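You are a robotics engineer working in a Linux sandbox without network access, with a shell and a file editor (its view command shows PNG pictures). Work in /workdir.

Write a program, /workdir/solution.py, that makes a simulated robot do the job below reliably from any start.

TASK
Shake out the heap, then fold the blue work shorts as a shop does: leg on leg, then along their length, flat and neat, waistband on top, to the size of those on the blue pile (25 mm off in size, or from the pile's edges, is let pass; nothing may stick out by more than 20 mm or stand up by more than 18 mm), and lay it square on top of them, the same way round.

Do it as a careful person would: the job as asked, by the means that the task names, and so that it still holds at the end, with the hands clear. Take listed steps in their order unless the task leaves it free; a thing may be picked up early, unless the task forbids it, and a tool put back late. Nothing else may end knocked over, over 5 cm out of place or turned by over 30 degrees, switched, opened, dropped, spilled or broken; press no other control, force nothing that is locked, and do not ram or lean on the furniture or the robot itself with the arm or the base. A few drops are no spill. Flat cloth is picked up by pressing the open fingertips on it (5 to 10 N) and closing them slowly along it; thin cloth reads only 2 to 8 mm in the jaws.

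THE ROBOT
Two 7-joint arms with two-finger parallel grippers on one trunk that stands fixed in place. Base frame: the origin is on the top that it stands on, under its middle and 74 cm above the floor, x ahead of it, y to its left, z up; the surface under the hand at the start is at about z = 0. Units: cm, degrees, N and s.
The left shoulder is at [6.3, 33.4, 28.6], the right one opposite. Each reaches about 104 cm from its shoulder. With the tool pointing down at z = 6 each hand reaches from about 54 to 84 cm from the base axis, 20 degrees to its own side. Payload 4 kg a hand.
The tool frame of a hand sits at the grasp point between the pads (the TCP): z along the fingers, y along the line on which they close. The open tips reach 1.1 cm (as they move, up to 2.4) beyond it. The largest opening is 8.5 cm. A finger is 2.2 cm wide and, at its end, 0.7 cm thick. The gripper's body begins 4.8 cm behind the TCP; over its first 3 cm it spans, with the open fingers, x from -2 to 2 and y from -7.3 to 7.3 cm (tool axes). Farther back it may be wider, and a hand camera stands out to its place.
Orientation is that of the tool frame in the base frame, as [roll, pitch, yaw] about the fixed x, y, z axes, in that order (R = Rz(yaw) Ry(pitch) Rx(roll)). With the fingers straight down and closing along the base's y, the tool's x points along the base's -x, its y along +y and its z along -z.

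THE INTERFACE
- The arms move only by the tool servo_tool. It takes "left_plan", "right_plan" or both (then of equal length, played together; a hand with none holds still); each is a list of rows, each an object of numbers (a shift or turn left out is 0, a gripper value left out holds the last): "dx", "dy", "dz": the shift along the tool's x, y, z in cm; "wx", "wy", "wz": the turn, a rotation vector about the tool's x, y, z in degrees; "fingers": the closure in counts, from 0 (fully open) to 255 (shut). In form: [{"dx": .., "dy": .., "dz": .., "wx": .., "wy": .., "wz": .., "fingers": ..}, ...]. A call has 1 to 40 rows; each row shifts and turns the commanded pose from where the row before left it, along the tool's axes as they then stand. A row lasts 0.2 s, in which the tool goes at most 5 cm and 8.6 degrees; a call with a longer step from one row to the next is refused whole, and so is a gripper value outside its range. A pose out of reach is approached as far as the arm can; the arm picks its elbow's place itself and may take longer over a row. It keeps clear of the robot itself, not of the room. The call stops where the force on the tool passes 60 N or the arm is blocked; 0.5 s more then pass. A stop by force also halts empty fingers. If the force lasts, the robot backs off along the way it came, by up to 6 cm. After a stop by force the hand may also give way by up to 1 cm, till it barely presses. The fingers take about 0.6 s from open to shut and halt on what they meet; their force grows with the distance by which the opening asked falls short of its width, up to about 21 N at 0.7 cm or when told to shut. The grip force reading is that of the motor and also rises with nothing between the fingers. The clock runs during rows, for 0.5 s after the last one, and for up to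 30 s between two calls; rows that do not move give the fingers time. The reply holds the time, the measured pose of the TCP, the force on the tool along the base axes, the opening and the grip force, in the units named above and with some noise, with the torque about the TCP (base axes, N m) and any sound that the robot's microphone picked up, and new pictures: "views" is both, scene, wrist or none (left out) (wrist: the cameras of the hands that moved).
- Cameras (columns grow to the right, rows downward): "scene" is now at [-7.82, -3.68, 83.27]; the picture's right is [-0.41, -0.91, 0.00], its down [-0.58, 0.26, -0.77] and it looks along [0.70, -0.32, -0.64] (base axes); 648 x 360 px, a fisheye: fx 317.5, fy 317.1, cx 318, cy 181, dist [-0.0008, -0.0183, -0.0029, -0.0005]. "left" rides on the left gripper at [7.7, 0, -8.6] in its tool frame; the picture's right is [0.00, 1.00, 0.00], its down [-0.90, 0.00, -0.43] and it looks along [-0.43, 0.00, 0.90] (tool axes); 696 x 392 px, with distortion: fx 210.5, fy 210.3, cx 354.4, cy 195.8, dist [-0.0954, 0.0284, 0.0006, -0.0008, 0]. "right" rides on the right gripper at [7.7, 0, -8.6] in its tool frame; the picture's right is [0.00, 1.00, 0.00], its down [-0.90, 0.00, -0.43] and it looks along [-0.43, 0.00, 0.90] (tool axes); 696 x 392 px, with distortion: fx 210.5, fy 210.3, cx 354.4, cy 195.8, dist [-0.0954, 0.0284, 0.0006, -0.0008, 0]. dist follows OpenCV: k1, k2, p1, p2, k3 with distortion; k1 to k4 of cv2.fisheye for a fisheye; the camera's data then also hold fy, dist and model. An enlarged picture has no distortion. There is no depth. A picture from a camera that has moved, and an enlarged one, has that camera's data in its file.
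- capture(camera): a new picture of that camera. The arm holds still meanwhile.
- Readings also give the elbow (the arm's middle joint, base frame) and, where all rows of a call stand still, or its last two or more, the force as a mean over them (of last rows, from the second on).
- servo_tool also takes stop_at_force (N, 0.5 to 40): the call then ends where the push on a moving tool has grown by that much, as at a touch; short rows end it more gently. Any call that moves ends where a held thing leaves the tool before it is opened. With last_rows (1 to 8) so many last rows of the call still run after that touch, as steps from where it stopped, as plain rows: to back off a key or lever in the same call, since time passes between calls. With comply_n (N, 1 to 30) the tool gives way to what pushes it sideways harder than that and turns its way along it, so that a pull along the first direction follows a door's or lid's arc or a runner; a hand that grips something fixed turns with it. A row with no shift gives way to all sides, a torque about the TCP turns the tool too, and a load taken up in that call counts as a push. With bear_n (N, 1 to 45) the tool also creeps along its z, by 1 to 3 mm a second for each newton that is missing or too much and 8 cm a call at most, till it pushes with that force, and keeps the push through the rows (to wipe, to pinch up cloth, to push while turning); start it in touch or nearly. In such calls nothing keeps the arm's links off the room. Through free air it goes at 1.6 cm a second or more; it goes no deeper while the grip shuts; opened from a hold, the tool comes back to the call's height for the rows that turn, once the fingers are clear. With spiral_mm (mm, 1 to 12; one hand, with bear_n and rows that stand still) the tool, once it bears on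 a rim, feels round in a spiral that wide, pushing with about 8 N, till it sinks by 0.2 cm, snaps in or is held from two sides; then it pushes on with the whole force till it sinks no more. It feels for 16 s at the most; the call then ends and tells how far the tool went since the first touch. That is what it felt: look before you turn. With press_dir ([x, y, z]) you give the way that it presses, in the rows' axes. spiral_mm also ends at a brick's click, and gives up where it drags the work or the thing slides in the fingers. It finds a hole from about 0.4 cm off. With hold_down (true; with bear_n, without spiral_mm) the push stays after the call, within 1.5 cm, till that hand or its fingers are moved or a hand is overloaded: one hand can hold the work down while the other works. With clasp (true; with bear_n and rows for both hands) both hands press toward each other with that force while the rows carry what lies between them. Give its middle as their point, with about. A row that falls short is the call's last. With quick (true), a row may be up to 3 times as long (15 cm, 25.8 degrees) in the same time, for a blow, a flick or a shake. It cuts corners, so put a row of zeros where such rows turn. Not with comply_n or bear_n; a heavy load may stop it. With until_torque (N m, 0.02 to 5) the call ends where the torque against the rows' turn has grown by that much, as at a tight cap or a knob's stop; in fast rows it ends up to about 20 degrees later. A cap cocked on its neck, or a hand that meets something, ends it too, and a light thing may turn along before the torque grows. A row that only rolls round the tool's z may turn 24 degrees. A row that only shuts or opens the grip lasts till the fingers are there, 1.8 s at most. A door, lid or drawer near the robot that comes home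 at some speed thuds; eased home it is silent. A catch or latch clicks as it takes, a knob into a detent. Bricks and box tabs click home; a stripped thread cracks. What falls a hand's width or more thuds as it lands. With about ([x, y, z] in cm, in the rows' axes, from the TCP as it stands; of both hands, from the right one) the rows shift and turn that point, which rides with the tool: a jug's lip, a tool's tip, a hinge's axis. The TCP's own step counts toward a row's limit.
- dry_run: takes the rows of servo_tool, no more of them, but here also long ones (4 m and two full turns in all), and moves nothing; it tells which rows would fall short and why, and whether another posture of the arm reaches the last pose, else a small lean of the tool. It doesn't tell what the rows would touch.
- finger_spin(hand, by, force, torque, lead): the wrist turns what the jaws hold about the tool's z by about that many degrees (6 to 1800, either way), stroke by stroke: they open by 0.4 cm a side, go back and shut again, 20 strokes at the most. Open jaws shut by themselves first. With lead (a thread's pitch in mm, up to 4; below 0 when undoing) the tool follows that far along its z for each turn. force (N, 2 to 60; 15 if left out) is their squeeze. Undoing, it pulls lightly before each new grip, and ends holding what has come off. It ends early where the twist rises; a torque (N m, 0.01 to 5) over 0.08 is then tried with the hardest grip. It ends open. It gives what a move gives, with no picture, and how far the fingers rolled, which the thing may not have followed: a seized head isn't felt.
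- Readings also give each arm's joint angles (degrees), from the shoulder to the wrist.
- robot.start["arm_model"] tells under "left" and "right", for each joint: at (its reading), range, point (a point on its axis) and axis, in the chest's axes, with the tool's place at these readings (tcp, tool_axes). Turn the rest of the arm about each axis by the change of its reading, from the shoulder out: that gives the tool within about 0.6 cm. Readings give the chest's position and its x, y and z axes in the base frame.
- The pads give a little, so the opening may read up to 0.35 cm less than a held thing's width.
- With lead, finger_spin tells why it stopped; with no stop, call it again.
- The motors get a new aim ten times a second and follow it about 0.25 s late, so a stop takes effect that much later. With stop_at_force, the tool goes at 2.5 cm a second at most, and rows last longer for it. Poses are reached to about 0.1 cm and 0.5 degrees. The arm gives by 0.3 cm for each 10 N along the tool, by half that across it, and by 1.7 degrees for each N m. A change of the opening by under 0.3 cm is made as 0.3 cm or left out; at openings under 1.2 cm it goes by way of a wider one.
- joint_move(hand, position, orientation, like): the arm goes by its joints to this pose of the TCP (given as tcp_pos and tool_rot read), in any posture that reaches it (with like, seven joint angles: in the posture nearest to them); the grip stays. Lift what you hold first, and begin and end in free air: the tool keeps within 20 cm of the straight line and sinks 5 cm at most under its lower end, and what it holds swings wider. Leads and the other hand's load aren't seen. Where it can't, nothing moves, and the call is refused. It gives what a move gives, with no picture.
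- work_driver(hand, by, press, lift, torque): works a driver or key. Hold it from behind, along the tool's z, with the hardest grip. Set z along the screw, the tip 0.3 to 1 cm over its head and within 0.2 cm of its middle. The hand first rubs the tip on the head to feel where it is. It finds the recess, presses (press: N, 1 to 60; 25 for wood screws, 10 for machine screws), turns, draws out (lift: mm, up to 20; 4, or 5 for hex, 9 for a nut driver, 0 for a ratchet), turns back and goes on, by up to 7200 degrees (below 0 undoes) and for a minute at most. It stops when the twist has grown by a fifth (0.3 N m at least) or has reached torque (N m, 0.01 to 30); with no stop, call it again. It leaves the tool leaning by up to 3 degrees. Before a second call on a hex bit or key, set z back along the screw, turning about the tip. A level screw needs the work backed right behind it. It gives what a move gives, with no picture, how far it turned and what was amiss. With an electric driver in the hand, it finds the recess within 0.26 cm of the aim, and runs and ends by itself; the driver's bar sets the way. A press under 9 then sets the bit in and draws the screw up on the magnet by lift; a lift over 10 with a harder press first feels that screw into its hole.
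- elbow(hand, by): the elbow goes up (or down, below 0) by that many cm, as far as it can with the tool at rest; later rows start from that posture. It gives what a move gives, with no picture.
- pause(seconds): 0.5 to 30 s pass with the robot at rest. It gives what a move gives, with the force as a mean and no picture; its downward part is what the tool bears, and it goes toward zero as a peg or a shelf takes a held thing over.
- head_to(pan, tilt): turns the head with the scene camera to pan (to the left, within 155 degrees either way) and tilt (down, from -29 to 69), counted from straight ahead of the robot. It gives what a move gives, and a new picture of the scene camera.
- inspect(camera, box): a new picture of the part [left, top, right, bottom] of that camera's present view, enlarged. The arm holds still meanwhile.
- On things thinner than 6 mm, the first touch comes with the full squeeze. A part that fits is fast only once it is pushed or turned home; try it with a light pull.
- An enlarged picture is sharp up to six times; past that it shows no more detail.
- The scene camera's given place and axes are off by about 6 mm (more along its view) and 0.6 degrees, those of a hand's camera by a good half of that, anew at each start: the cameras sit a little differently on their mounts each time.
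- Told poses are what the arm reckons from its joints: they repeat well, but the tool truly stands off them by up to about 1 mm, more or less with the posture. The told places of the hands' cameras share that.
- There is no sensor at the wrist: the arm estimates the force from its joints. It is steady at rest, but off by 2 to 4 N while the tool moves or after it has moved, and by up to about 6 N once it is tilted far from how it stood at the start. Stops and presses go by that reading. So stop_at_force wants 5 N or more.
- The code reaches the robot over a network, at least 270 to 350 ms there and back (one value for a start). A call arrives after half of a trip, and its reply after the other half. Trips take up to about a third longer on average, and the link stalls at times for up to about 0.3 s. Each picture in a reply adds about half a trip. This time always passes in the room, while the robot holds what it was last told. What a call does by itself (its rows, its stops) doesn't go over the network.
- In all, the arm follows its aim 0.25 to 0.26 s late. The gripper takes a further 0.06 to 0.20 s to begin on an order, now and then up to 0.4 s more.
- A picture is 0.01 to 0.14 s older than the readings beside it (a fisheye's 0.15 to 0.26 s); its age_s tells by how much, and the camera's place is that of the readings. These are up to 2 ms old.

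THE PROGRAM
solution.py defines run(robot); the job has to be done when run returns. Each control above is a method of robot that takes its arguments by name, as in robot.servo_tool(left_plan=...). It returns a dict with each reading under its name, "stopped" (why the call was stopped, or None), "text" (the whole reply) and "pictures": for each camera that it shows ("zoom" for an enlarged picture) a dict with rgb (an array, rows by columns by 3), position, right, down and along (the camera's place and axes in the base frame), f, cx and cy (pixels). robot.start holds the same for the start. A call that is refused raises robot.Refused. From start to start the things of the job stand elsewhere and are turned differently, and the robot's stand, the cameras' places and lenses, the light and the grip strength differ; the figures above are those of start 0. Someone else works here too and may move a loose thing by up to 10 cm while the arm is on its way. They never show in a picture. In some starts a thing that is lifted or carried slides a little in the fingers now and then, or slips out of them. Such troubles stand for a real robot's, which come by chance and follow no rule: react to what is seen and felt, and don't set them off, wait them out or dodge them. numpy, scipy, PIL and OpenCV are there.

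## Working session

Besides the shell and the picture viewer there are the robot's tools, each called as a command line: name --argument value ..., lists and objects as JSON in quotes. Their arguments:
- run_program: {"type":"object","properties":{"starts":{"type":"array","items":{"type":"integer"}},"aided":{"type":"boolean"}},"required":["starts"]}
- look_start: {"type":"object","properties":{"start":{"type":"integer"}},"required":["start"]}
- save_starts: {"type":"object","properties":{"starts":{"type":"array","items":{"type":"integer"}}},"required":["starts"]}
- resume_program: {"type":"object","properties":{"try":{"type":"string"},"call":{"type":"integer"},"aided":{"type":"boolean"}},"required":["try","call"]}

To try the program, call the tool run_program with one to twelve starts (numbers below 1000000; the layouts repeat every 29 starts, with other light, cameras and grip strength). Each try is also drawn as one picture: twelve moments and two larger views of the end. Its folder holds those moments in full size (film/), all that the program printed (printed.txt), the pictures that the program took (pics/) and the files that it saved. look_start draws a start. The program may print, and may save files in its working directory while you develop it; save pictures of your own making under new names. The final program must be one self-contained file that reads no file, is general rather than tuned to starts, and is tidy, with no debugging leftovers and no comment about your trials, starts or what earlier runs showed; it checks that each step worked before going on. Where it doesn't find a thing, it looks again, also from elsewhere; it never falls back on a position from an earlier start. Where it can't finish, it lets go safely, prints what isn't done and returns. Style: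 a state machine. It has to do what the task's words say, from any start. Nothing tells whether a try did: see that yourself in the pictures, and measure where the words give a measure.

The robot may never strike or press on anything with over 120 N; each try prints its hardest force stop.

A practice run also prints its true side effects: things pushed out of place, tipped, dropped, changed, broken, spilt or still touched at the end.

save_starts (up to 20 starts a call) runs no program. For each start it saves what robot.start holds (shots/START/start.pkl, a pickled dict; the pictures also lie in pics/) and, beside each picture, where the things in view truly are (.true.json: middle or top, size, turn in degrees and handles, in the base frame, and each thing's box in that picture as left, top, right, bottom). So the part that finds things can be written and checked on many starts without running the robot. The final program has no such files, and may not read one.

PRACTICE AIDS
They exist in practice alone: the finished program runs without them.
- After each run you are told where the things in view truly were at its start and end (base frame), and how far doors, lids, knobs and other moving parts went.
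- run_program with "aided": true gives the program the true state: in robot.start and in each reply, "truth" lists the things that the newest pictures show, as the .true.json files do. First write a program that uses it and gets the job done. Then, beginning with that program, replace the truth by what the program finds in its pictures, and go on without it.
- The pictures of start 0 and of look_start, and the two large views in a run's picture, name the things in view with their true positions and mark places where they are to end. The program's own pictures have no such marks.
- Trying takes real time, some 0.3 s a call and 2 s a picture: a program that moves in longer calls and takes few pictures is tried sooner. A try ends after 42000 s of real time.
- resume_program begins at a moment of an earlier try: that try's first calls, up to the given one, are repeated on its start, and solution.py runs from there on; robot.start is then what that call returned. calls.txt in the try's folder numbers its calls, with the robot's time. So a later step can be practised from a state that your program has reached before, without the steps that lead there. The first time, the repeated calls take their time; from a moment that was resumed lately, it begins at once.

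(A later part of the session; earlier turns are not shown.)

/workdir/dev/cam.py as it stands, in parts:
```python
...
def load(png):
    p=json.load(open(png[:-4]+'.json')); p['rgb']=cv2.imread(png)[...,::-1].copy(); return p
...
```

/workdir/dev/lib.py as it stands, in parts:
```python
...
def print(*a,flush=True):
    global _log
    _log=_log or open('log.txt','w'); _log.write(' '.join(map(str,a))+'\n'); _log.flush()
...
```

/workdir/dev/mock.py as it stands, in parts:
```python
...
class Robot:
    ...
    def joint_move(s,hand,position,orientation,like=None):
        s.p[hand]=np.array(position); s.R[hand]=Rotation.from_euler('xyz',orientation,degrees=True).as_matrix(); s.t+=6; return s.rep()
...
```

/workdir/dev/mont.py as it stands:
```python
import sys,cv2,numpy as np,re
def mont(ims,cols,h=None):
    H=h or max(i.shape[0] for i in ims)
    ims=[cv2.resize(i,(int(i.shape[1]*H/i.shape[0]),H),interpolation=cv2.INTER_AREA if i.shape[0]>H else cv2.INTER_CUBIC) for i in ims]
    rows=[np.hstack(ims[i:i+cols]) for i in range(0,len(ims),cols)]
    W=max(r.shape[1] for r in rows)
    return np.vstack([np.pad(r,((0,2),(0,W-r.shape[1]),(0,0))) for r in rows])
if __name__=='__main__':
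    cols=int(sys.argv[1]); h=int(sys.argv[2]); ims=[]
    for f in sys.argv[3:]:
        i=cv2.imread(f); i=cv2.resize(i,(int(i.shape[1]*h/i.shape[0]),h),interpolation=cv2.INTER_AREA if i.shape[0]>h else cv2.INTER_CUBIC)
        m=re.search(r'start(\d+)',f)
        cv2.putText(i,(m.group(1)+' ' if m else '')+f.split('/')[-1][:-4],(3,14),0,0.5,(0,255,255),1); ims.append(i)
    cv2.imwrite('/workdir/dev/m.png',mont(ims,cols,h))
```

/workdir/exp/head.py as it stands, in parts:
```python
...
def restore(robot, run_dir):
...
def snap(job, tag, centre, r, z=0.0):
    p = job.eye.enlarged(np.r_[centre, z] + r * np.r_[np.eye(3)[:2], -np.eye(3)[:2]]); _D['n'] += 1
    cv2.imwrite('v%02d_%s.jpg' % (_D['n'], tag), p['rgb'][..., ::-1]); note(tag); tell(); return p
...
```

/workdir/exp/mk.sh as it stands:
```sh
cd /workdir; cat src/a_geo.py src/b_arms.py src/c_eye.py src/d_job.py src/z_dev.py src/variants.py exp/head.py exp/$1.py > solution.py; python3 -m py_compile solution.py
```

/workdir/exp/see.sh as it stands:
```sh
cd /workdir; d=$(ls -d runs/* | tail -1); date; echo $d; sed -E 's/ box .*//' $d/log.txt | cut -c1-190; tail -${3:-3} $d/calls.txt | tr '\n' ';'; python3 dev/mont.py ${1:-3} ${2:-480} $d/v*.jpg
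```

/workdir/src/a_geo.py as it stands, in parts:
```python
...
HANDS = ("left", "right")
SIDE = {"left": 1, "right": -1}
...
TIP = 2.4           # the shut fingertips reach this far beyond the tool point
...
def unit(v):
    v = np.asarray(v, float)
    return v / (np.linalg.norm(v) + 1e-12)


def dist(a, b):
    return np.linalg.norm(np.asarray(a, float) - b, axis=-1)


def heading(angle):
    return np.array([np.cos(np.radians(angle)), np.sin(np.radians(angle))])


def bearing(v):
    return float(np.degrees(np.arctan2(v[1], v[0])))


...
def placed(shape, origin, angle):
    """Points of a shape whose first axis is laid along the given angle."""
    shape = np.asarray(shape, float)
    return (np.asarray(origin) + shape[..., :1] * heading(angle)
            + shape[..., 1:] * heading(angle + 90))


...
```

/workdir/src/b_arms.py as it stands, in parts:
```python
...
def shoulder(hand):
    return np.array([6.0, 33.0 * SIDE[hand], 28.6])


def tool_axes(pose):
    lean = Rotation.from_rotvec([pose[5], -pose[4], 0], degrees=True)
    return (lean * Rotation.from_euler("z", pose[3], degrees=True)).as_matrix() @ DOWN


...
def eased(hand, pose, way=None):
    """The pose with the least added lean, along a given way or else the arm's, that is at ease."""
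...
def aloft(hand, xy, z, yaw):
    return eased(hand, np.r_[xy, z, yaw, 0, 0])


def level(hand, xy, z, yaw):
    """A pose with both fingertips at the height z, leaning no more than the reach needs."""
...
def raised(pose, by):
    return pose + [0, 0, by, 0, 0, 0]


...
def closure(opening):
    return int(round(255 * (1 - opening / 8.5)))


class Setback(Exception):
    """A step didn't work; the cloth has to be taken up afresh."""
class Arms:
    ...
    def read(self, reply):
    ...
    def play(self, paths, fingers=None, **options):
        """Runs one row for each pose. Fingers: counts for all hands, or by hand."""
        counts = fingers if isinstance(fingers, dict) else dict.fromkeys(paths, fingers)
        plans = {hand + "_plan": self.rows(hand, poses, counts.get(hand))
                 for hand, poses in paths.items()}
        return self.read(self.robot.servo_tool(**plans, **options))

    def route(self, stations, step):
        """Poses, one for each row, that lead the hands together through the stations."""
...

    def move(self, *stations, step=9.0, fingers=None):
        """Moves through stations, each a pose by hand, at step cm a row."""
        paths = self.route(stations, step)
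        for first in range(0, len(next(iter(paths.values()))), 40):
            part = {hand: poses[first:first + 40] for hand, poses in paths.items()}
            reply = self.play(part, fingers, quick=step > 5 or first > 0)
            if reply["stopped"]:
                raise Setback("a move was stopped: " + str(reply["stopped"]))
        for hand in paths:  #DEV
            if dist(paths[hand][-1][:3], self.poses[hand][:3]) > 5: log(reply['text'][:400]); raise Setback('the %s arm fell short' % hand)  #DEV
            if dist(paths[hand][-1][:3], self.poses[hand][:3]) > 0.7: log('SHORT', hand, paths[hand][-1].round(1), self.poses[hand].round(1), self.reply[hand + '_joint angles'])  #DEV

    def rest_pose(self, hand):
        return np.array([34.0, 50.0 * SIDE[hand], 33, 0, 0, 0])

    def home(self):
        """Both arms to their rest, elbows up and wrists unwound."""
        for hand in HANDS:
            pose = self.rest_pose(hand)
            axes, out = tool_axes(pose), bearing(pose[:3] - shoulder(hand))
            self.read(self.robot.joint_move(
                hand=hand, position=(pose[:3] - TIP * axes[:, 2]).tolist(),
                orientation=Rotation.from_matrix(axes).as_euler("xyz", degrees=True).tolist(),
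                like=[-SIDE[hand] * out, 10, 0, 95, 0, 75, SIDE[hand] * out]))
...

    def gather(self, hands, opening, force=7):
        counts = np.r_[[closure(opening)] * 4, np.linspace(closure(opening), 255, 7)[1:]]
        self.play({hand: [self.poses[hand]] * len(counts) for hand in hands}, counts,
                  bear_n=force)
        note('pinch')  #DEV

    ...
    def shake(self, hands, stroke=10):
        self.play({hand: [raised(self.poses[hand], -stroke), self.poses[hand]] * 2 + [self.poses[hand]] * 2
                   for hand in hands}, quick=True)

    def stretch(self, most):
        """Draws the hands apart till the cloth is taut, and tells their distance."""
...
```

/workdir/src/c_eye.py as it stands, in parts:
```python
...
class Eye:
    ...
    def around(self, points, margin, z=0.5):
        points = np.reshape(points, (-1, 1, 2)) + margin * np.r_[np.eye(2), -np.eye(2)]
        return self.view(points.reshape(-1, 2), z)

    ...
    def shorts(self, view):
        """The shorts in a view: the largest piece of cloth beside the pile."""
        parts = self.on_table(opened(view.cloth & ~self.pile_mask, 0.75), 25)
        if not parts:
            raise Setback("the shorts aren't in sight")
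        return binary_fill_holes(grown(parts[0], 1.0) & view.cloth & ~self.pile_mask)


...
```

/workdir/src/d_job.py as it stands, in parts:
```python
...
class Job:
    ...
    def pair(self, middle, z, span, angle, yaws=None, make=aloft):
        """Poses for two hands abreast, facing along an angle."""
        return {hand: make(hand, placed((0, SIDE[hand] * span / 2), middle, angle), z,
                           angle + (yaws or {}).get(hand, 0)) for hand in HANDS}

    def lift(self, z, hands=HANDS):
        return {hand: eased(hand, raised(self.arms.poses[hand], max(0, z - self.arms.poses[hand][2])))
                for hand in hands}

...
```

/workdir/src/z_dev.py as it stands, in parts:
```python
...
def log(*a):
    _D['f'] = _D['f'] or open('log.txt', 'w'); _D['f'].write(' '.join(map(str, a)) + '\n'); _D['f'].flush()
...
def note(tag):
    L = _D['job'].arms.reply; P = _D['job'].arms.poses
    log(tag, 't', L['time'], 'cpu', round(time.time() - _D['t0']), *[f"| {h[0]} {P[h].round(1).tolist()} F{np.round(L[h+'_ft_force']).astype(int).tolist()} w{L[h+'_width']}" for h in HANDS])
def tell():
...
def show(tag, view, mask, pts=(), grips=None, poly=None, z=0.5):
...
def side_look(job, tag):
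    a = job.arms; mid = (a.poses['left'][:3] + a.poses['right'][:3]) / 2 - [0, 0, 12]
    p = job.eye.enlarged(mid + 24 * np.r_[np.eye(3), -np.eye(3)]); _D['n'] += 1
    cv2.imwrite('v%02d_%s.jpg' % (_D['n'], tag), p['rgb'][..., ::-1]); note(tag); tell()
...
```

View /workdir/dev/m.png

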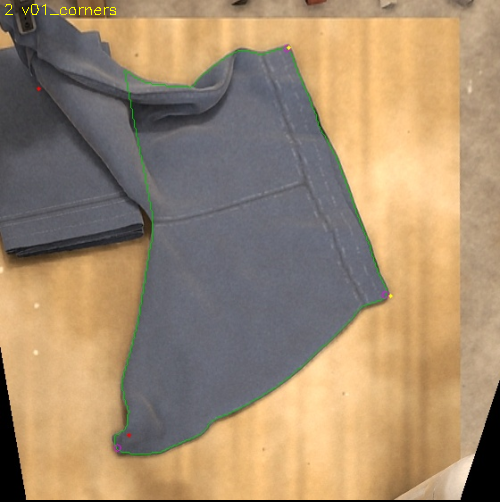

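```bash
cd /workdir; python3 - <<'EOF'
s=open('src/b_arms.py').read()
a=s.index('    def move(self'); b=s.index('    def rest_pose')
s=s[:a]+'''    def move(self, *stations, step=9.0, fingers=None):
        """Moves through stations, each a pose by hand, at step cm a row."""
        paths = self.route(stations, step)
        for _ in range(4):
            for first in range(0, len(next(iter(paths.values()))), 40):
                part = {hand: poses[first:first + 40] for hand, poses in paths.items()}
                reply = self.play(part, fingers, quick=step > 5 or first > 0)
                if reply["stopped"]:
                    raise Setback("a move was stopped: " + str(reply["stopped"]))
                gaps = np.max([dist(np.array(poses)[:, :3], self.poses[hand][:3])
                               for hand, poses in part.items()], axis=0)
                if gaps[-1] > 1.2:
                    break
            else:
                return
            log('SHORT', gaps[-1].round(1), reply['text'].replace('\\n', ' | '))  #DEV
            rest = range(first + min(gaps.argmin() + 1, len(gaps) - 1), len(next(iter(paths.values()))))
            paths = self.route([{hand: poses[i] for hand, poses in paths.items()} for i in rest], step)
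        if gaps[-1] > 4:
            raise Setback("an arm can't get where it should")

'''+s[b:]
open('src/b_arms.py','w').write(s)
EOF
sh exp/mk.sh x4
```

```text
(no output)
```

resume_program --try "016_start2" --call 43 --aided true

```text
start 2: the program ran to its end; ended at 141 s after 13 calls; force stops 0; side effects: none; picture: runs/018_start2/film.png
truly, at the start (base frame, cm): blue work shorts middle [60.0, -19.2, 3.2], its own corners (two of the hem, then the upper outer ends) [[54.3, -16.6, 0.1], [58.9, -26.7, 0.1], [57.1, -28.9, 2.6], [50.1, -17.3, 0.5]], the middle of its top edge [61.2, -27.7, 4.5], 19% lying open; folded blue work shorts middle [57.2, 22.9, 2.4], turned 102.0 degrees; folded blue work shorts middle [58.9, 22.6, 0.8], turned 100.0 degrees
truly, at the end (base frame, cm): blue work shorts middle [34.0, -9.1, 1.1], its own corners (two of the hem, then the upper outer ends) [[19.0, 7.3, 2.4], [18.0, 5.9, 0.1], [39.8, -29.9, 0.2], [40.3, -24.4, 4.3]], the middle of its top edge [52.5, -25.2, 2.6], 37% lying open
```

```bash
cd /workdir; sh exp/see.sh 3 500; grep SHORT runs/018*/log.txt
```

```text
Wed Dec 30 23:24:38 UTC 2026
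runs/018_start2
(array([ 72.95833333, -15.33333333]), 150.78549169445975) (array([ 38.5       , -29.33333333]), 69.58936014898264) (array([17.1875,  8.4375]), -56.0370445568583)
show corners t 113.6 cpu 8 | l [67.5, 18.9, 9.1, -72.1, -0.1, 0.2] F[-1, -1, -1] w0.43 | r [33.8, -49.9, 33.2, -0.2, -0.1, 0.1] F[-2, 0, 0] w5.05
   T [[67.4, 19.4, 9.4], [18.9, 6.8, 0.2], [38.4, -29.9, 0.6], [73.1, -15.6, 1.1]] neck [56.9, -23.2, 0.2] top 11.5 open 0.65
SHORT 11.5 time: 120.9 | left_tcp_pos: [67.49, 18.9, 11.47] | left_tool_rot: [180.0, 0.2, -72.1] | left_ft_force: [-1.2, -0.9, -0.5] | left_wrist_torque: [-0.01, -0.02, 0.0] | left_width: 0.
pinch t 126.8 cpu 116 | l [67.5, 18.9, 9.1, -72.1, -0.1, 0.2] F[-1, -1, 0] w0.43 | r [70.9, -14.1, 0.3, -29.3, -0.1, 0.4] F[-2, -2, 8] w0.49
{'right': array([ 39.40673985, -26.8965685 ,   1.4       ,  69.58936015,
         0.        ,   0.        ]), 'left': array([ 18.64000761,   6.28106274,   1.47673212, -56.03704456,
        -2.23462709,   3.31759578])}
mid t 130.2 cpu 161 | l [43.1, 12.8, 25.9, -64.4, -0.8, 1.7] F[-1, -2, -1] w0.43 | r [55.1, -20.5, 16.5, 20.0, -0.3, 0.2] F[-1, 1, 0] w0.49
   T [[42.9, 13.2, 26.2], [18.8, 6.8, 0.2], [40.0, -29.8, 0.5], [57.8, -19.9, 17.9]] neck [57.3, -22.9, 2.0] top 28.3 open 0.42
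down t 133.4 cpu 194 | l [18.6, 5.9, 1.7, -55.9, -1.9, 2.6] F[3, -4, 4] w0.43 | r [39.3, -26.9, 1.4, 70.0, -0.2, 0.2] F[-2, 5, 1] w0.49
   T [[18.4, 6.3, 2.0], [18.2, 6.2, 0.1], [39.8, -30.0, 0.1], [40.4, -24.4, 2.9]] neck [52.4, -25.2, 2.7] top 4.3 open 0.36
rel t 139.2 cpu 231 | l [34.2, 49.9, 33.2, -0.0, -0.3, 0.4] F[0, -2, 0] w6.05 | r [34.0, -50.0, 33.1, 0.1, 0.2, -0.3] F[-1, -1, -1] w6.08
   T [[19.0, 7.3, 2.4], [18.0, 5.9, 0.1], [39.8, -29.9, 0.2], [40.3, -24.4, 4.3]] neck [52.5, -25.2, 2.6] top 4.6 open 0.37
hem t 139.2 cpu 232 | l [34.2, 49.9, 33.2, -0.0, -0.3, 0.4] F[0, -2, 0] w6.05 | r [34.0, -50.0, 33.1, 0.1, 0.2, -0.3] F[-1, -1, -1] w6.08
   T [[19.0, 7.3, 2.4], [18.0, 5.9, 0.1], [39.8, -29.9, 0.2], [40.3, -24.4, 4.3]] neck [52.5, -25.2, 2.6] top 4.6 open 0.37
waist t 139.2 cpu 233 | l [34.2, 49.9, 33.2, -0.0, -0.3, 0.4] F[0, -2, 0] w6.05 | r [34.0, -50.0, 33.1, 0.1, 0.2, -0.3] F[-1, -1, -1] w6.08
   T [[19.0, 7.3, 2.4], [18.0, 5.9, 0.1], [39.8, -29.9, 0.2], [40.3, -24.4, 4.3]] neck [52.5, -25.2, 2.6] top 4.6 open 0.37
54 139.5 s inspect;55 140.0 s inspect;56 140.5 s inspect;SHORT 11.5 time: 120.9 | left_tcp_pos: [67.49, 18.9, 11.47] | left_tool_rot: [180.0, 0.2, -72.1] | left_ft_force: [-1.2, -0.9, -0.5] | left_wrist_torque: [-0.01, -0.02, 0.0] | left_width: 0.43 | left_grip_force: 44.1 | left_joint angles: [1.7, 56.5, -28.0, 56.9, 24.5, 71.8, 45.9] | left_elbow: [40.93, 32.6, 52.1] | right_tcp_pos: [70.09, -15.02, 14.33] | right_tool_rot: [-180.0, -0.6, -28.6] | right_ft_force: [-1.0, -0.4, -0.8] | right_wrist_torque: [-0.02, -0.03, -0.07] | right_width: 6.05 | right_grip_force: 0.0 | right_joint angles: [175.2, -74.3, 95.1, 45.1, 75.9, 97.3, -69.0] | right_elbow: [46.3, -35.19, 40.6] | right hand out of reach, approached as far as the arm can: row 8 (row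 8: joint 1 at its end (1 is at the shoulder); short by 1.2 cm and 1.0 degrees) | right joints allow a turn about the tool's z of: [100.0, -240.0] | chest position: [-0.0, -0.01, 28.57] | chest axes: [[1.0, 0.0, 0.0], [0.0, 1.0, 0.0], [0.0, 0.0, 1.0]] | head pan, tilt: [-0.1, 52.1]
```

View /workdir/dev/m.png

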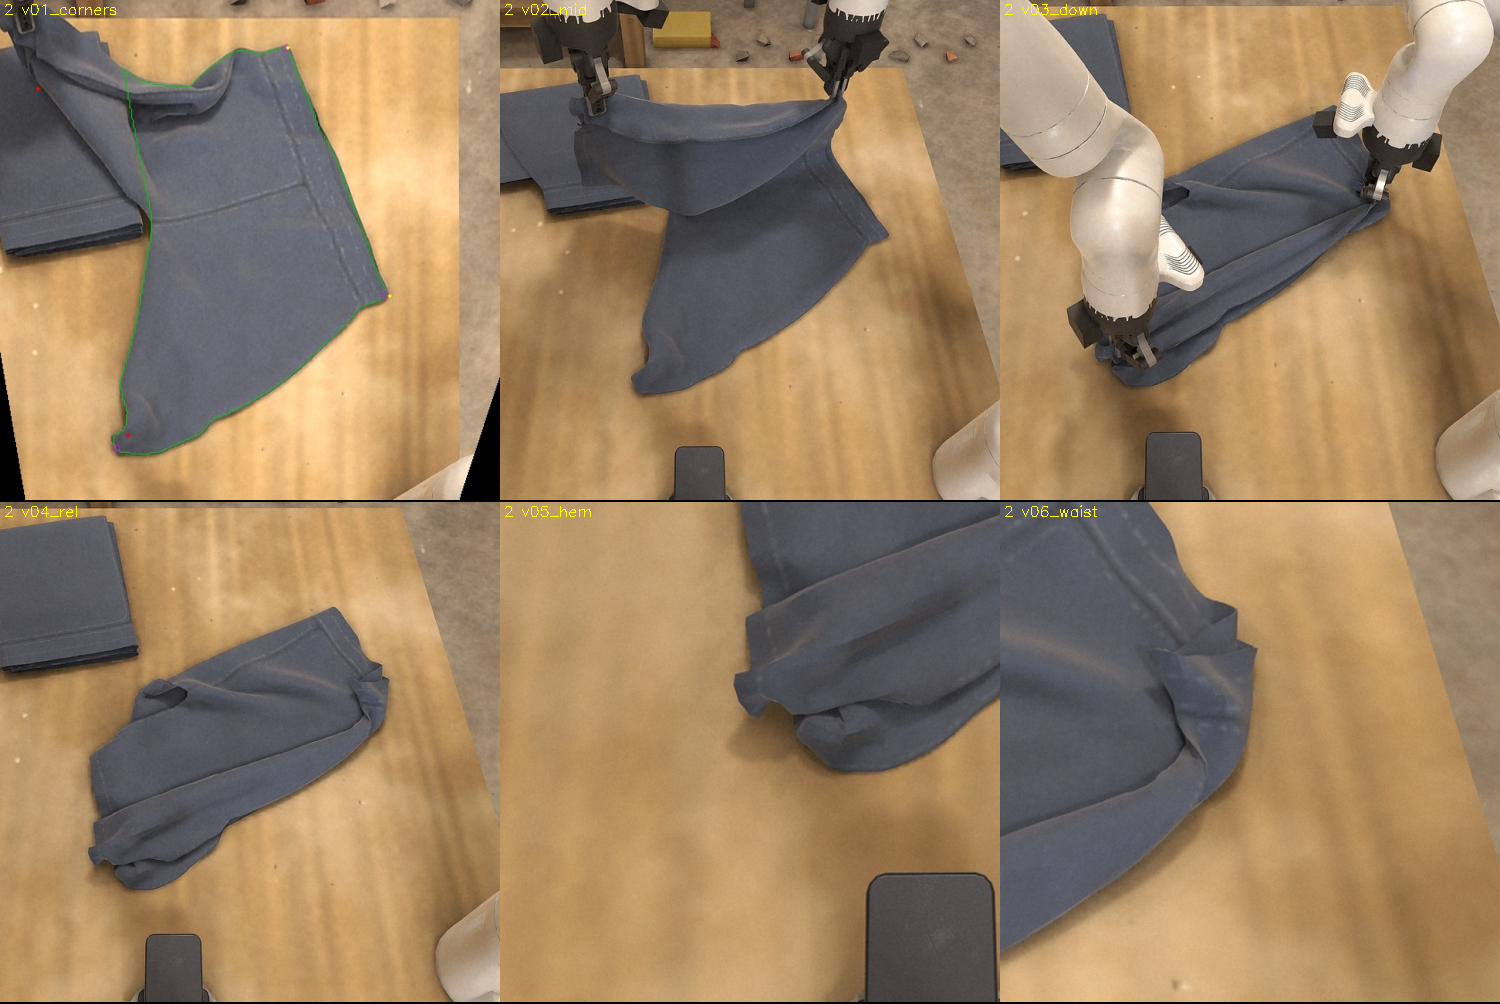

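```bash
cd /workdir; python3 - <<'EOF'
s=open('src/b_arms.py').read()
a=s.index('    def rest_pose'); b=s.index('    def gather')
s=s[:a]+'''    def swing(self, start, goal):
        """Stations that lead free hands round their shoulders rather than close past them."""
        stations = [{} for _ in range(4)]
        for hand in goal:
            centre = shoulder(hand)[:2]
            a, b = start[hand][:2] - centre, goal[hand][:2] - centre
            for station, t in zip(stations, (0.25, 0.5, 0.75, 1)):
                pose = (1 - t) * start[hand] + t * goal[hand]
                pose[:2] = centre + (((1 - t) * np.hypot(*a) + t * np.hypot(*b))
                                     * heading((1 - t) * bearing(a) + t * bearing(b)))
                station[hand] = eased(hand, pose) if t < 1 else pose
        return stations

    def rest_pose(self, hand):
        return np.array([40.0, 56.0 * SIDE[hand], 26, 0, 0, 0])

    def home(self, hands=HANDS):
        """The arms to their rest, elbows up and wrists unwound."""
        for hand in hands:
            pose = self.rest_pose(hand)
            axes, out = tool_axes(pose), bearing(pose[:3] - shoulder(hand))
            self.read(self.robot.joint_move(
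                hand=hand, position=(pose[:3] - TIP * axes[:, 2]).tolist(),
                orientation=Rotation.from_matrix(axes).as_euler("xyz", degrees=True).tolist(),
                like=[-SIDE[hand] * out, 18, 0, 90, 0, 72, SIDE[hand] * out]))

    def twisted(self, hand):
        """Whether the arm has wound itself far from its usual posture."""
        joints = self.reply[hand + "_joint angles"]
        out = bearing(self.poses[hand][:3] - shoulder(hand))
        return abs(joints[0] + SIDE[hand] * out) > 70 or abs(joints[4]) > 80

    def withdraw(self, hands=HANDS, fingers=None):
        """Straight up from the cloth, and out of the head camera's way."""
        up = {hand: raised(self.poses[hand], max(0, 14 - self.poses[hand][2])) for hand in hands}
        self.move({hand: raised(self.poses[hand], 2) for hand in hands}, up,
                  *self.swing(up, {hand: self.rest_pose(hand) for hand in hands}), step=12, fingers=fingers)
        self.home([hand for hand in hands if self.twisted(hand)])

    def pinch(self, grips, opening, over=0.0, force=7):
        """Presses the open tips on the cloth at (place, yaw) by hand, and closes them along it."""
        low = {hand: level(hand, xy, over + 0.5, yaw) for hand, (xy, yaw) in grips.items()}
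        start = {hand: raised(self.poses[hand], max(0, 12 - self.poses[hand][2])) for hand in low}
        self.move(start, *self.swing(start, {hand: raised(pose, 11) for hand, pose in low.items()}),
                  {hand: raised(pose, 2.5) for hand, pose in low.items()}, low, low,
                  fingers=dict.fromkeys(low, closure(opening)))
        self.gather(low, opening, force)

'''+s[b:]
open('src/b_arms.py','w').write(s)
s=open('src/z_dev.py').read()
s=s.replace("""w{L[h+'_width']}" for""","""w{L[h+'_width']} J{np.round(L[h+'_joint angles']).astype(int).tolist()}".replace(', ', ',') for""")
open('src/z_dev.py','w').write(s)
EOF
sed -i 's/cut -c1-190/cut -c1-230/' exp/see.sh
cat > exp/x5.py <<'EOF'
def exp(robot):
    job = restore(robot, '/workdir/runs/013_start2'); arms = job.arms; eye = job.eye
    arms.home(['right'])
    arms.move({'left': aloft('left', (55, 10), 12, -72)}); arms.play({'left': [arms.poses['left']] * 2}, closure(6))
    fw = np.array([72.96, -15.33]), 151; nw = np.array([38.5, -29.33]), 69.6
    spot = lambda c, d=2.4: c[0] + d * heading(c[1])
    arms.pinch({'left': (spot(fw), fw[1] - 180), 'right': (spot(nw), nw[1] - 180)}, 6)
    P = lambda c, z, f, sp=33.5, make=aloft: job.pair(np.array(c, float), z, sp, f, {'left': 40, 'right': -40}, make)
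    arms.move(job.lift(15), P((48, -8), 40, -40), P((36, -4), 56, -20), step=8)
    sp = arms.stretch(40) - 0.5
    arms.move(P((36, -4), 56, -20, sp)); arms.shake(HANDS, 8)
    side_look(job, 'hang')
    at = lambda u: placed((u, 0), (25, 0), -20)
    arms.move(P(at(2), 49, -20, sp), P(at(1), 44, -20, sp), P(at(36), 8, -20, sp), P(at(43), 1.5, -20, sp), step=6)
    note('laid')
    arms.play({h: [arms.poses[h]] * 3 for h in HANDS}, closure(6))
    arms.withdraw()
    view = eye.around([at(0), at(45)], 28); show('flat', view, eye.shorts(view))
    snap(job, 'hems', at(0), 18)
EOF
sh exp/mk.sh x5
```

```text
(no output)
```

resume_program --try "016_start2" --call 43 --aided true

```text
start 2: the program ran to its end; ended at 161 s after 15 calls; force stops 0; side effects: none; picture: runs/019_start2/film.png
truly, at the start (base frame, cm): blue work shorts middle [60.0, -19.2, 3.2], its own corners (two of the hem, then the upper outer ends) [[54.3, -16.6, 0.1], [58.9, -26.7, 0.1], [57.1, -28.9, 2.6], [50.1, -17.3, 0.5]], the middle of its top edge [61.2, -27.7, 4.5], 19% lying open; folded blue work shorts middle [57.2, 22.9, 2.4], turned 102.0 degrees; folded blue work shorts middle [58.9, 22.6, 0.8], turned 100.0 degrees
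truly, at the end (base frame, cm): blue work shorts middle [45.7, -7.7, 0.9], its own corners (two of the hem, then the upper outer ends) [[30.2, 13.6, 1.9], [17.7, -24.8, 0.1], [61.0, -32.3, 2.0], [73.7, 0.8, 1.1]], the middle of its top edge [66.3, -15.8, 0.2], 75% lying open
```

```bash
cd /workdir; sh exp/see.sh 3 560
```

```text
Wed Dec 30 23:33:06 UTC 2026
runs/019_start2
pinch t 138.2 cpu 187 | l [70.9,-14.9,0.5,-29.3,15.8,-9.7] F[-4,-3,7] w0.84 J[33,73,-15,34,18,55,-14] | r [40.0,-26.9,0.2,-110.6,1.1,0.6] F[5,3,8] w0.89 J[46,44,52,128,-63,38,-58]
taut 33.8 t 143.7 cpu 234 | l [42.1,11.8,55.8,19.9,15.1,-8.9] F[-3,-4,-2] w0.27 J[22,8,-11,49,2,106,-52] | r [30.3,-20.0,55.8,-60.1,15.7,9.2] F[1,2,-2] w0.35 J[99,-20,34,69,23,111,-114]
hang t 147.6 cpu 265 | l [41.8,11.8,56.0,20.3,15.6,-8.8] F[-2,-2,-1] w0.27 J[22,7,-11,49,3,106,-52] | r [30.3,-19.8,55.9,-60.0,16.8,8.7] F[1,2,-2] w0.35 J[99,-20,32,69,24,111,-115]
   T [[37.5, 12.3, 13.4], [26.9, -25.3, 11.2], [30.8, -21.6, 57.3], [44.3, 11.7, 56.5]] neck [41.2, -7.1, 52.6] top 57.7 open 0.16
laid t 153.2 cpu 303 | l [71.2,1.0,1.6,20.4,4.7,-2.4] F[-1,-2,1] w0.27 J[24,70,-7,37,7,69,-49] | r [59.6,-30.3,1.5,-60.2,-0.2,0.3] F[1,2,-1] w0.35 J[28,55,46,88,-45,58,-29]
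show flat t 159.3 cpu 321 | l [40.1,55.9,26.1,0.3,-0.4,-0.1] F[-1,-2,0] w5.99 J[-43,16,-12,92,4,73,30] | r [40.2,-56.2,25.9,0.3,-0.0,0.3] F[0,0,0] w6.05 J[-9,17,34,93,-10,73,45]
   T [[30.2, 13.6, 1.9], [17.7, -24.8, 0.1], [61.0, -32.3, 2.0], [73.7, 0.8, 1.1]] neck [66.3, -15.8, 0.2] top 4.9 open 0.75
hems t 159.3 cpu 322 | l [40.1,55.9,26.1,0.3,-0.4,-0.1] F[-1,-2,0] w5.99 J[-43,16,-12,92,4,73,30] | r [40.2,-56.2,25.9,0.3,-0.0,0.3] F[0,0,0] w6.05 J[-9,17,34,93,-10,73,45]
   T [[30.2, 13.6, 1.9], [17.7, -24.8, 0.1], [61.0, -32.3, 2.0], [73.7, 0.8, 1.1]] neck [66.3, -15.8, 0.2] top 4.9 open 0.75
56 159.3 s servo_tool;57 159.7 s inspect;58 160.6 s inspect;
```

View /workdir/dev/m.png

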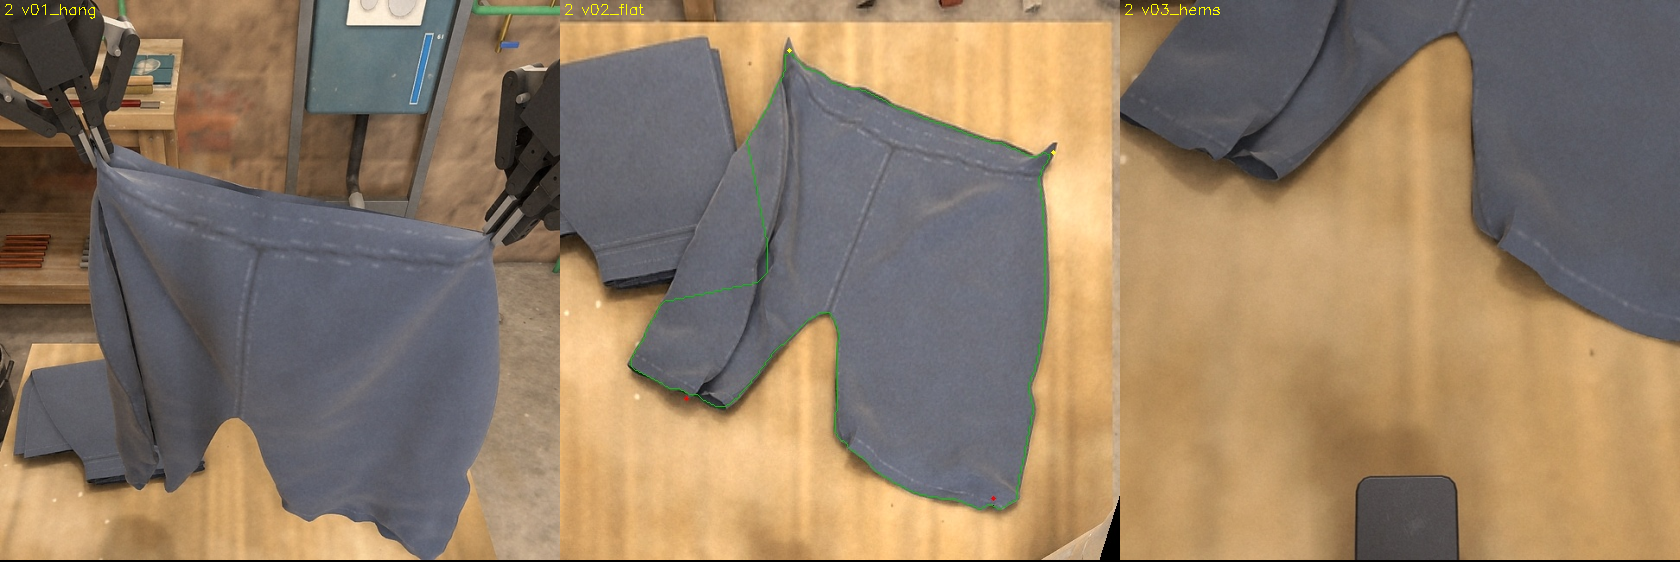

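```bash
cd /workdir; ls runs/019_start2/pics; python3 -c "
import cv2,glob
f=sorted(glob.glob('runs/019_start2/pics/*zoom*.png'))
print(f)
"; python3 dev/mont.py 2 900 runs/019_start2/v02_flat.jpg $(ls runs/019_start2/pics/*zoom*.png | tail -2 | head -1)
```

```text
063_zoom.json
063_zoom.png
077_zoom.json
077_zoom.png
082_zoom.json
082_zoom.png
083_zoom.json
083_zoom.png
['runs/019_start2/pics/063_zoom.png', 'runs/019_start2/pics/077_zoom.png', 'runs/019_start2/pics/082_zoom.png', 'runs/019_start2/pics/083_zoom.png']
```

View /workdir/dev/m.png

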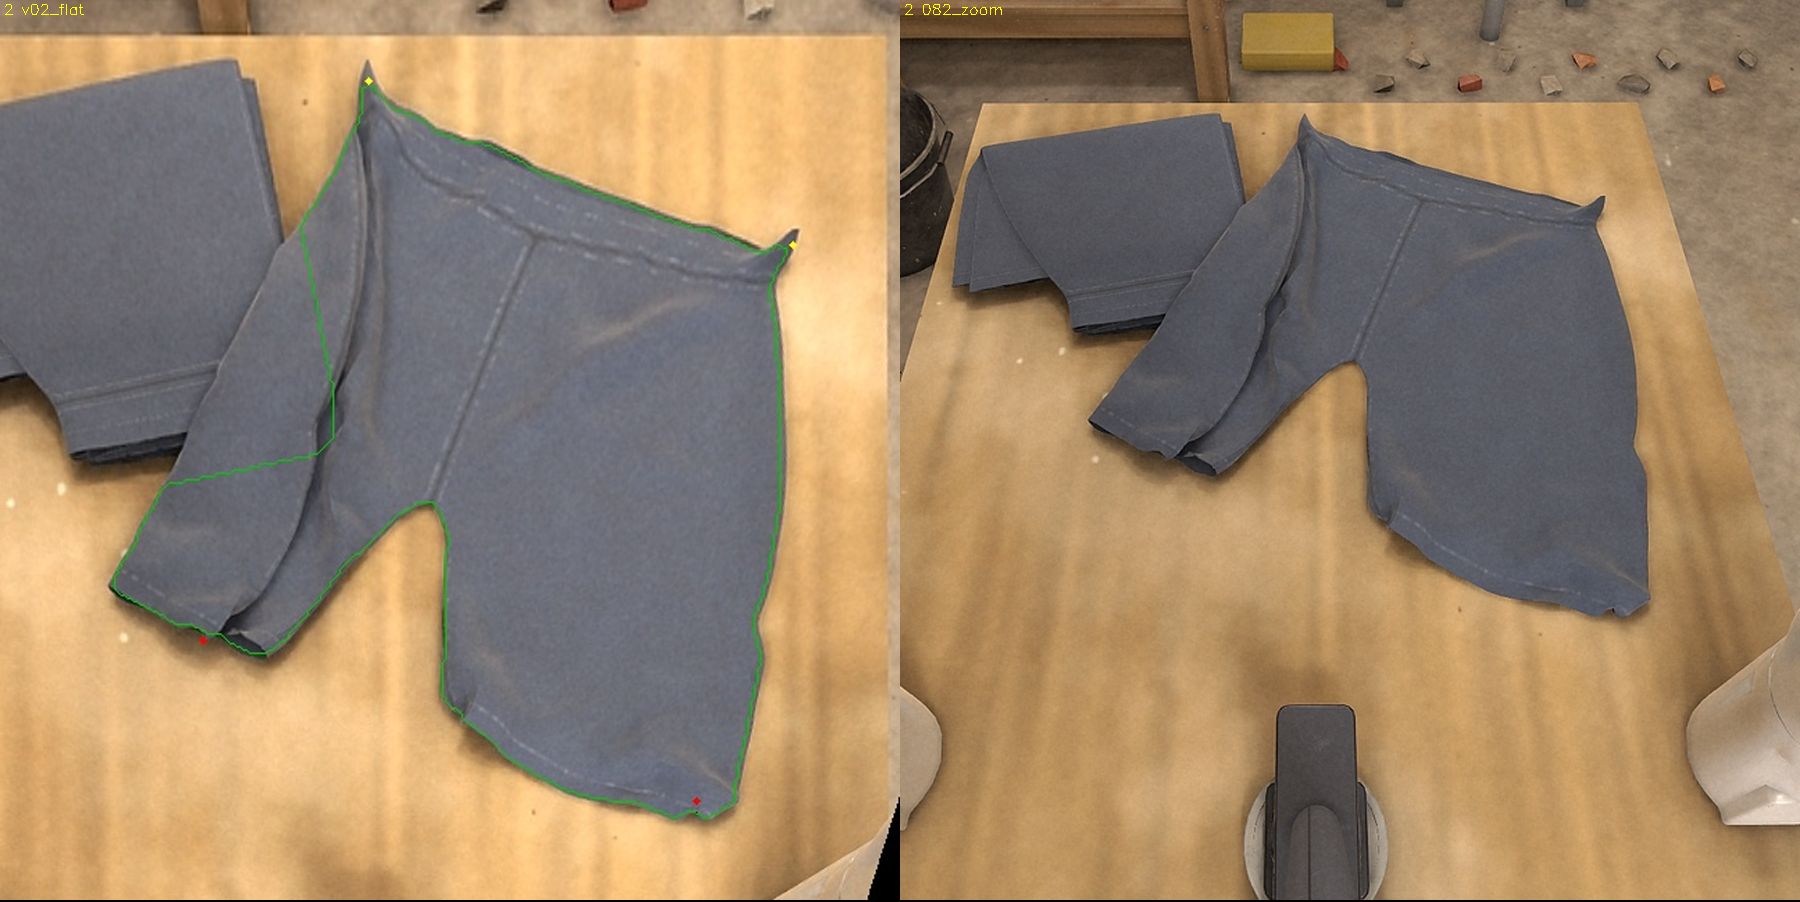

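```bash
cd /workdir; python3 - <<'EOF'
import json,glob
for d in sorted(glob.glob('shots/*'),key=lambda s:int(s.split('/')[1]))[:12]:
    f=sorted(glob.glob(d+'/pics/*scene*.true.json'))[0]
    t=json.load(open(f))
    t=t if isinstance(t,list) else t.get('things',t)
    print(d,[ (x['name'][:12],x.get('size'),x.get('size_cm')) for x in t if 'shorts' in x['name']])
print(json.dumps(t,indent=0)[:2500].replace('\n',' '))
EOF
ls runs/013_start*/v*spread*.jpg runs/013_start*/v*seam*.jpg; ls runs/011_start14 runs/009_start14
```

```text
shots/0 [('blue work sh', None, None), ('folded blue ', [31.7, 27.8, 1.6], None), ('folded blue ', [31.7, 27.8, 1.6], None)]
shots/1 [('blue work sh', None, None), ('folded blue ', [31.7, 27.8, 1.6], None), ('folded blue ', [31.7, 27.8, 1.6], None)]
shots/2 [('blue work sh', None, None), ('folded blue ', [31.7, 27.8, 1.6], None), ('folded blue ', [31.7, 27.8, 1.6], None)]
shots/3 [('blue work sh', None, None), ('folded blue ', [31.7, 27.8, 1.6], None), ('folded blue ', [31.7, 27.8, 1.6], None)]
shots/4 [('blue work sh', None, None), ('folded blue ', [31.7, 27.8, 1.6], None), ('folded blue ', [31.7, 27.8, 1.6], None)]
shots/5 [('blue work sh', None, None), ('folded blue ', [31.7, 27.8, 1.6], None), ('folded blue ', [31.7, 27.8, 1.6], None)]
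shots/6 [('blue work sh', None, None), ('folded blue ', [31.7, 27.8, 1.6], None), ('folded blue ', [31.7, 27.8, 1.6], None)]
shots/7 [('blue work sh', None, None), ('folded blue ', [31.7, 27.8, 1.6], None), ('folded blue ', [31.7, 27.8, 1.6], None)]
shots/8 [('blue work sh', None, None), ('folded blue ', [31.7, 27.8, 1.6], None), ('folded blue ', [31.7, 27.8, 1.6], None)]
shots/9 [('blue work sh', None, None)]
shots/10 [('blue work sh', None, None), ('folded blue ', [31.7, 27.8, 1.6], None), ('folded blue ', [31.7, 27.8, 1.6], None)]
shots/11 [('blue work sh', None, None)]
[ { "name": "blue work shorts", "centre": [ 67.5, -16.7, 3.2 ], "corners": [ [ 74.8, -31.7, 4.3 ], [ 72.8, -7.1, 1.5 ], [ 57.2, -5.0, 1.0 ], [ 59.0, -29.5, 1.7 ] ], "top_z": 9.5, "own_corners": [ [ 62.5, -12.9, 0.1 ], [ 64.8, -23.8, 0.1 ], [ 62.6, -25.5, 2.6 ], [ 58.2, -12.7, 0.5 ] ], "lies_open": 0.19, "neck": [ 66.9, -25.2, 4.5 ], "box": [ 172, 146, 251, 221 ] } ]
runs/013_start12/v07_seam.jpg
runs/013_start13/v07_seam.jpg
runs/013_start13/v08_spread.jpg
runs/013_start14/v04_seam.jpg
runs/013_start2/v04_seam.jpg
runs/013_start24/v04_seam.jpg
runs/013_start3/v04_seam.jpg
runs/013_start3/v08_seam.jpg
runs/013_start4/v07_seam.jpg
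runs/013_start7/v04_seam.jpg
runs/013_start7/v08_seam.jpg
runs/009_start14:
a0.png
a1.png
a2.png
a3.png
calls.txt
film
film.png
log.txt
pics
printed.txt
solution.py

runs/011_start14:
b1.png
b2.png
calls.txt
film
film.png
log.txt
pics
printed.txt
solution.py
```

```bash
cd /workdir; python3 dev/mont.py 4 480 runs/009_start14/a[0-3].png runs/011_start14/b?.png runs/013_start13/v08_spread.jpg runs/013_start14/v04_seam.jpg; cat runs/011_start14/log.txt | cut -c1-200 | tail -12
```

```text
   T [[48.1, -2.0, 8.2], [51.9, 14.8, 65.6], [50.9, -26.3, 64.2], [53.1, -30.7, 32.6]] neck [54.6, -27.7, 50.2] top 67.7 open 0.15
b1 n 13 cpu 271 t 117.9 | l [32.0, 49.9, 36.1] F[-1, 0, 0] w8.52 | r [32.2, -50.1, 35.8] F[2, 0, 0] w8.52
   T [[73.6, 1.6, 2.3], [25.2, 18.0, 2.1], [20.6, -26.9, 2.2], [52.0, -32.0, 0.5]] neck [35.2, -29.2, 0.2] top 6.6 open 0.74
{'left': (array([ 50.42666841, -29.21169806]), -9.225441781919692), 'right': (array([ 22.9749291 , -24.75297607]), -9.225441781919713)}
short left [ 50.4 -29.2   2.5  -9.2  17.8  -2.9] [ 50.42 -29.12   4.24] [52.6, 73.9, -31.4, 34.0, 47.7, 68.8, -65.9]
short right [ 23.  -24.8   2.5  -9.2 -15.8   2.6] [ 23.25 -24.95   5.31] [-137.5, -33.0, -137.1, 139.4, -40.8, 38.7, 26.4]
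pinch n 15 cpu 420 t 135.6 | l [51.1, -29.3, 2.8] F[0, 2, 8] w0.92 | r [22.5, -24.9, 2.9] F[2, -2, 7] w0.68
STOP stopped in row 4 (left hand): the force on the tool changed by as much as was asked; the commanded pose now li
taut 31.4 n 17 cpu 517 t 143.2 | l [48.4, 10.6, 59.8] F[0, -1, -1] w0.4 | r [48.2, -20.8, 59.8] F[0, -1, -2] w0.44
   T [[47.2, 15.3, 14.1], [47.6, -16.5, 13.9], [50.2, -21.7, 59.4], [50.1, 10.4, 58.3]] neck [51.4, -6.3, 58.2] top 61.0 open 0.12
b2 n 25 cpu 683 t 161.9 | l [32.1, 49.8, 36.2] F[1, 1, 0] w8.52 | r [32.3, -50.0, 35.9] F[0, -2, -1] w8.52
   T [[65.1, 13.1, 3.8], [62.6, -21.1, 0.9], [18.1, -23.1, 3.0], [20.7, 10.1, 3.6]] neck [19.9, -6.6, 0.8] top 5.7 open 0.74
```

View /workdir/dev/m.png

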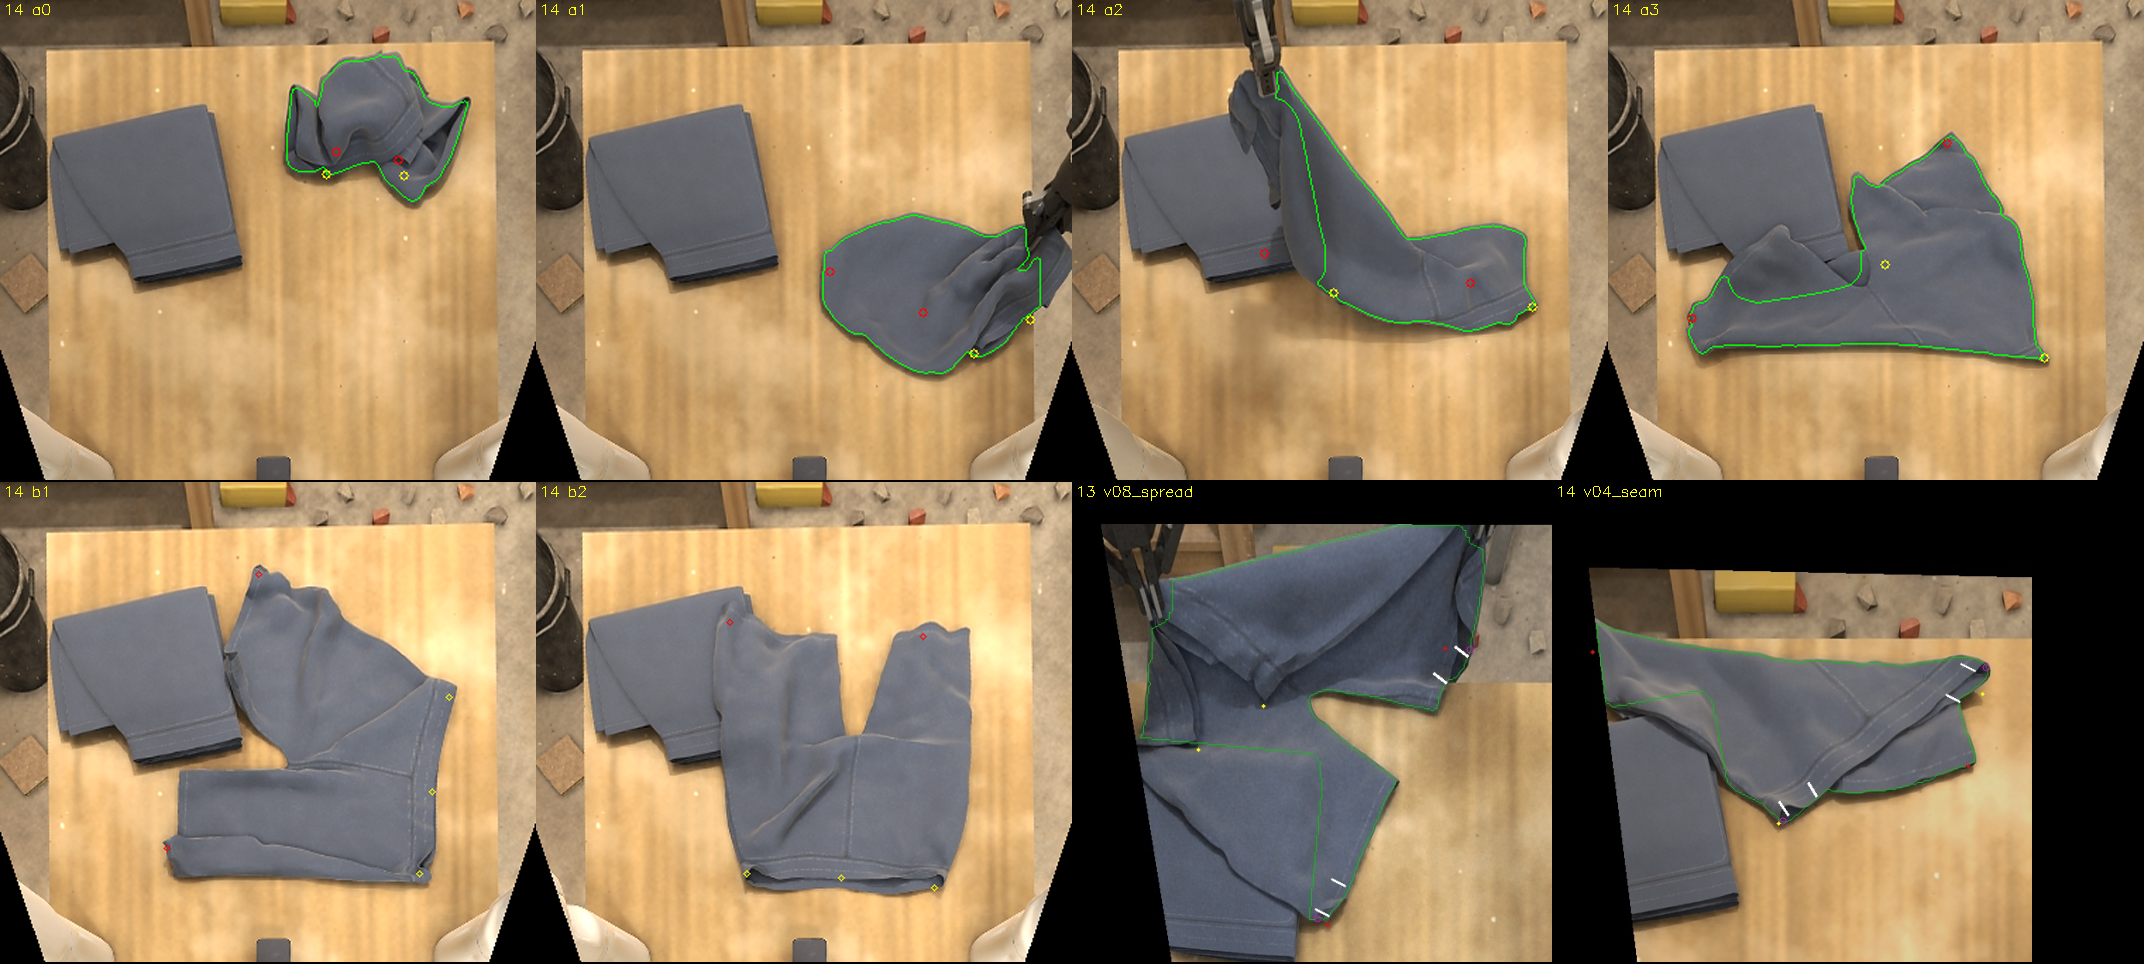

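```bash
cd /workdir; cat > exp/x6.py <<'EOF'
def exp(robot):
    job = restore(robot, '/workdir/runs/013_start2'); arms = job.arms; eye = job.eye
    arms.home(['right'])
    arms.move({'left': aloft('left', (68, 14), 7, -72)}); arms.play({'left': [arms.poses['left']] * 2}, closure(6))
    wc, cr = np.array([55.3, -22.0]), np.array([49.3, 3.3]); d = unit(cr - wc); a = bearing(d)
    arms.pinch({'left': (cr - 2.5 * d, a), 'right': (wc + 2.5 * d, a - 180)}, 6)
    def P(c, z, f, tilt=0, sp=21):
        p = job.pair(np.array(c, float), z, sp * np.cos(np.radians(tilt)), f, {'left': 90, 'right': -90})
        return {h: eased(h, raised(p[h], -SIDE[h] * sp / 2 * np.sin(np.radians(tilt)))) for h in HANDS}
    arms.move(P((52.3, -9.3), 14, a - 90), P((46, -14), 44, 0), step=6); arms.shake(HANDS, 7)
    side_look(job, 'hang')
    arms.move(P((32, -14), 40, 0), P((30, -14), 32, 0), P((56, -14), 6, 0), P((62, -14), 3, 0), step=6)
    view = eye.around([(25, -10), (62, -14)], 26); show('lay0', view, eye.shorts(view))
    arms.move(P((52, -14), 16, 0), P((46, -14), 46, 0, 25), step=6); arms.shake(HANDS, 7)
    side_look(job, 'hang25')
    arms.move(P((32, -14), 44, 0, 25), P((30, -14), 36, 0, 25), P((50, -14), 14, 12, 14), P((62, -14), 2, 25, 0), step=6)
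    arms.play({h: [arms.poses[h]] * 3 for h in HANDS}, closure(4))
    arms.withdraw()
    view = eye.around([(25, -10), (62, -14)], 26); show('lay25', view, eye.shorts(view))
EOF
sh exp/mk.sh x6
```

```text
(no output)
```

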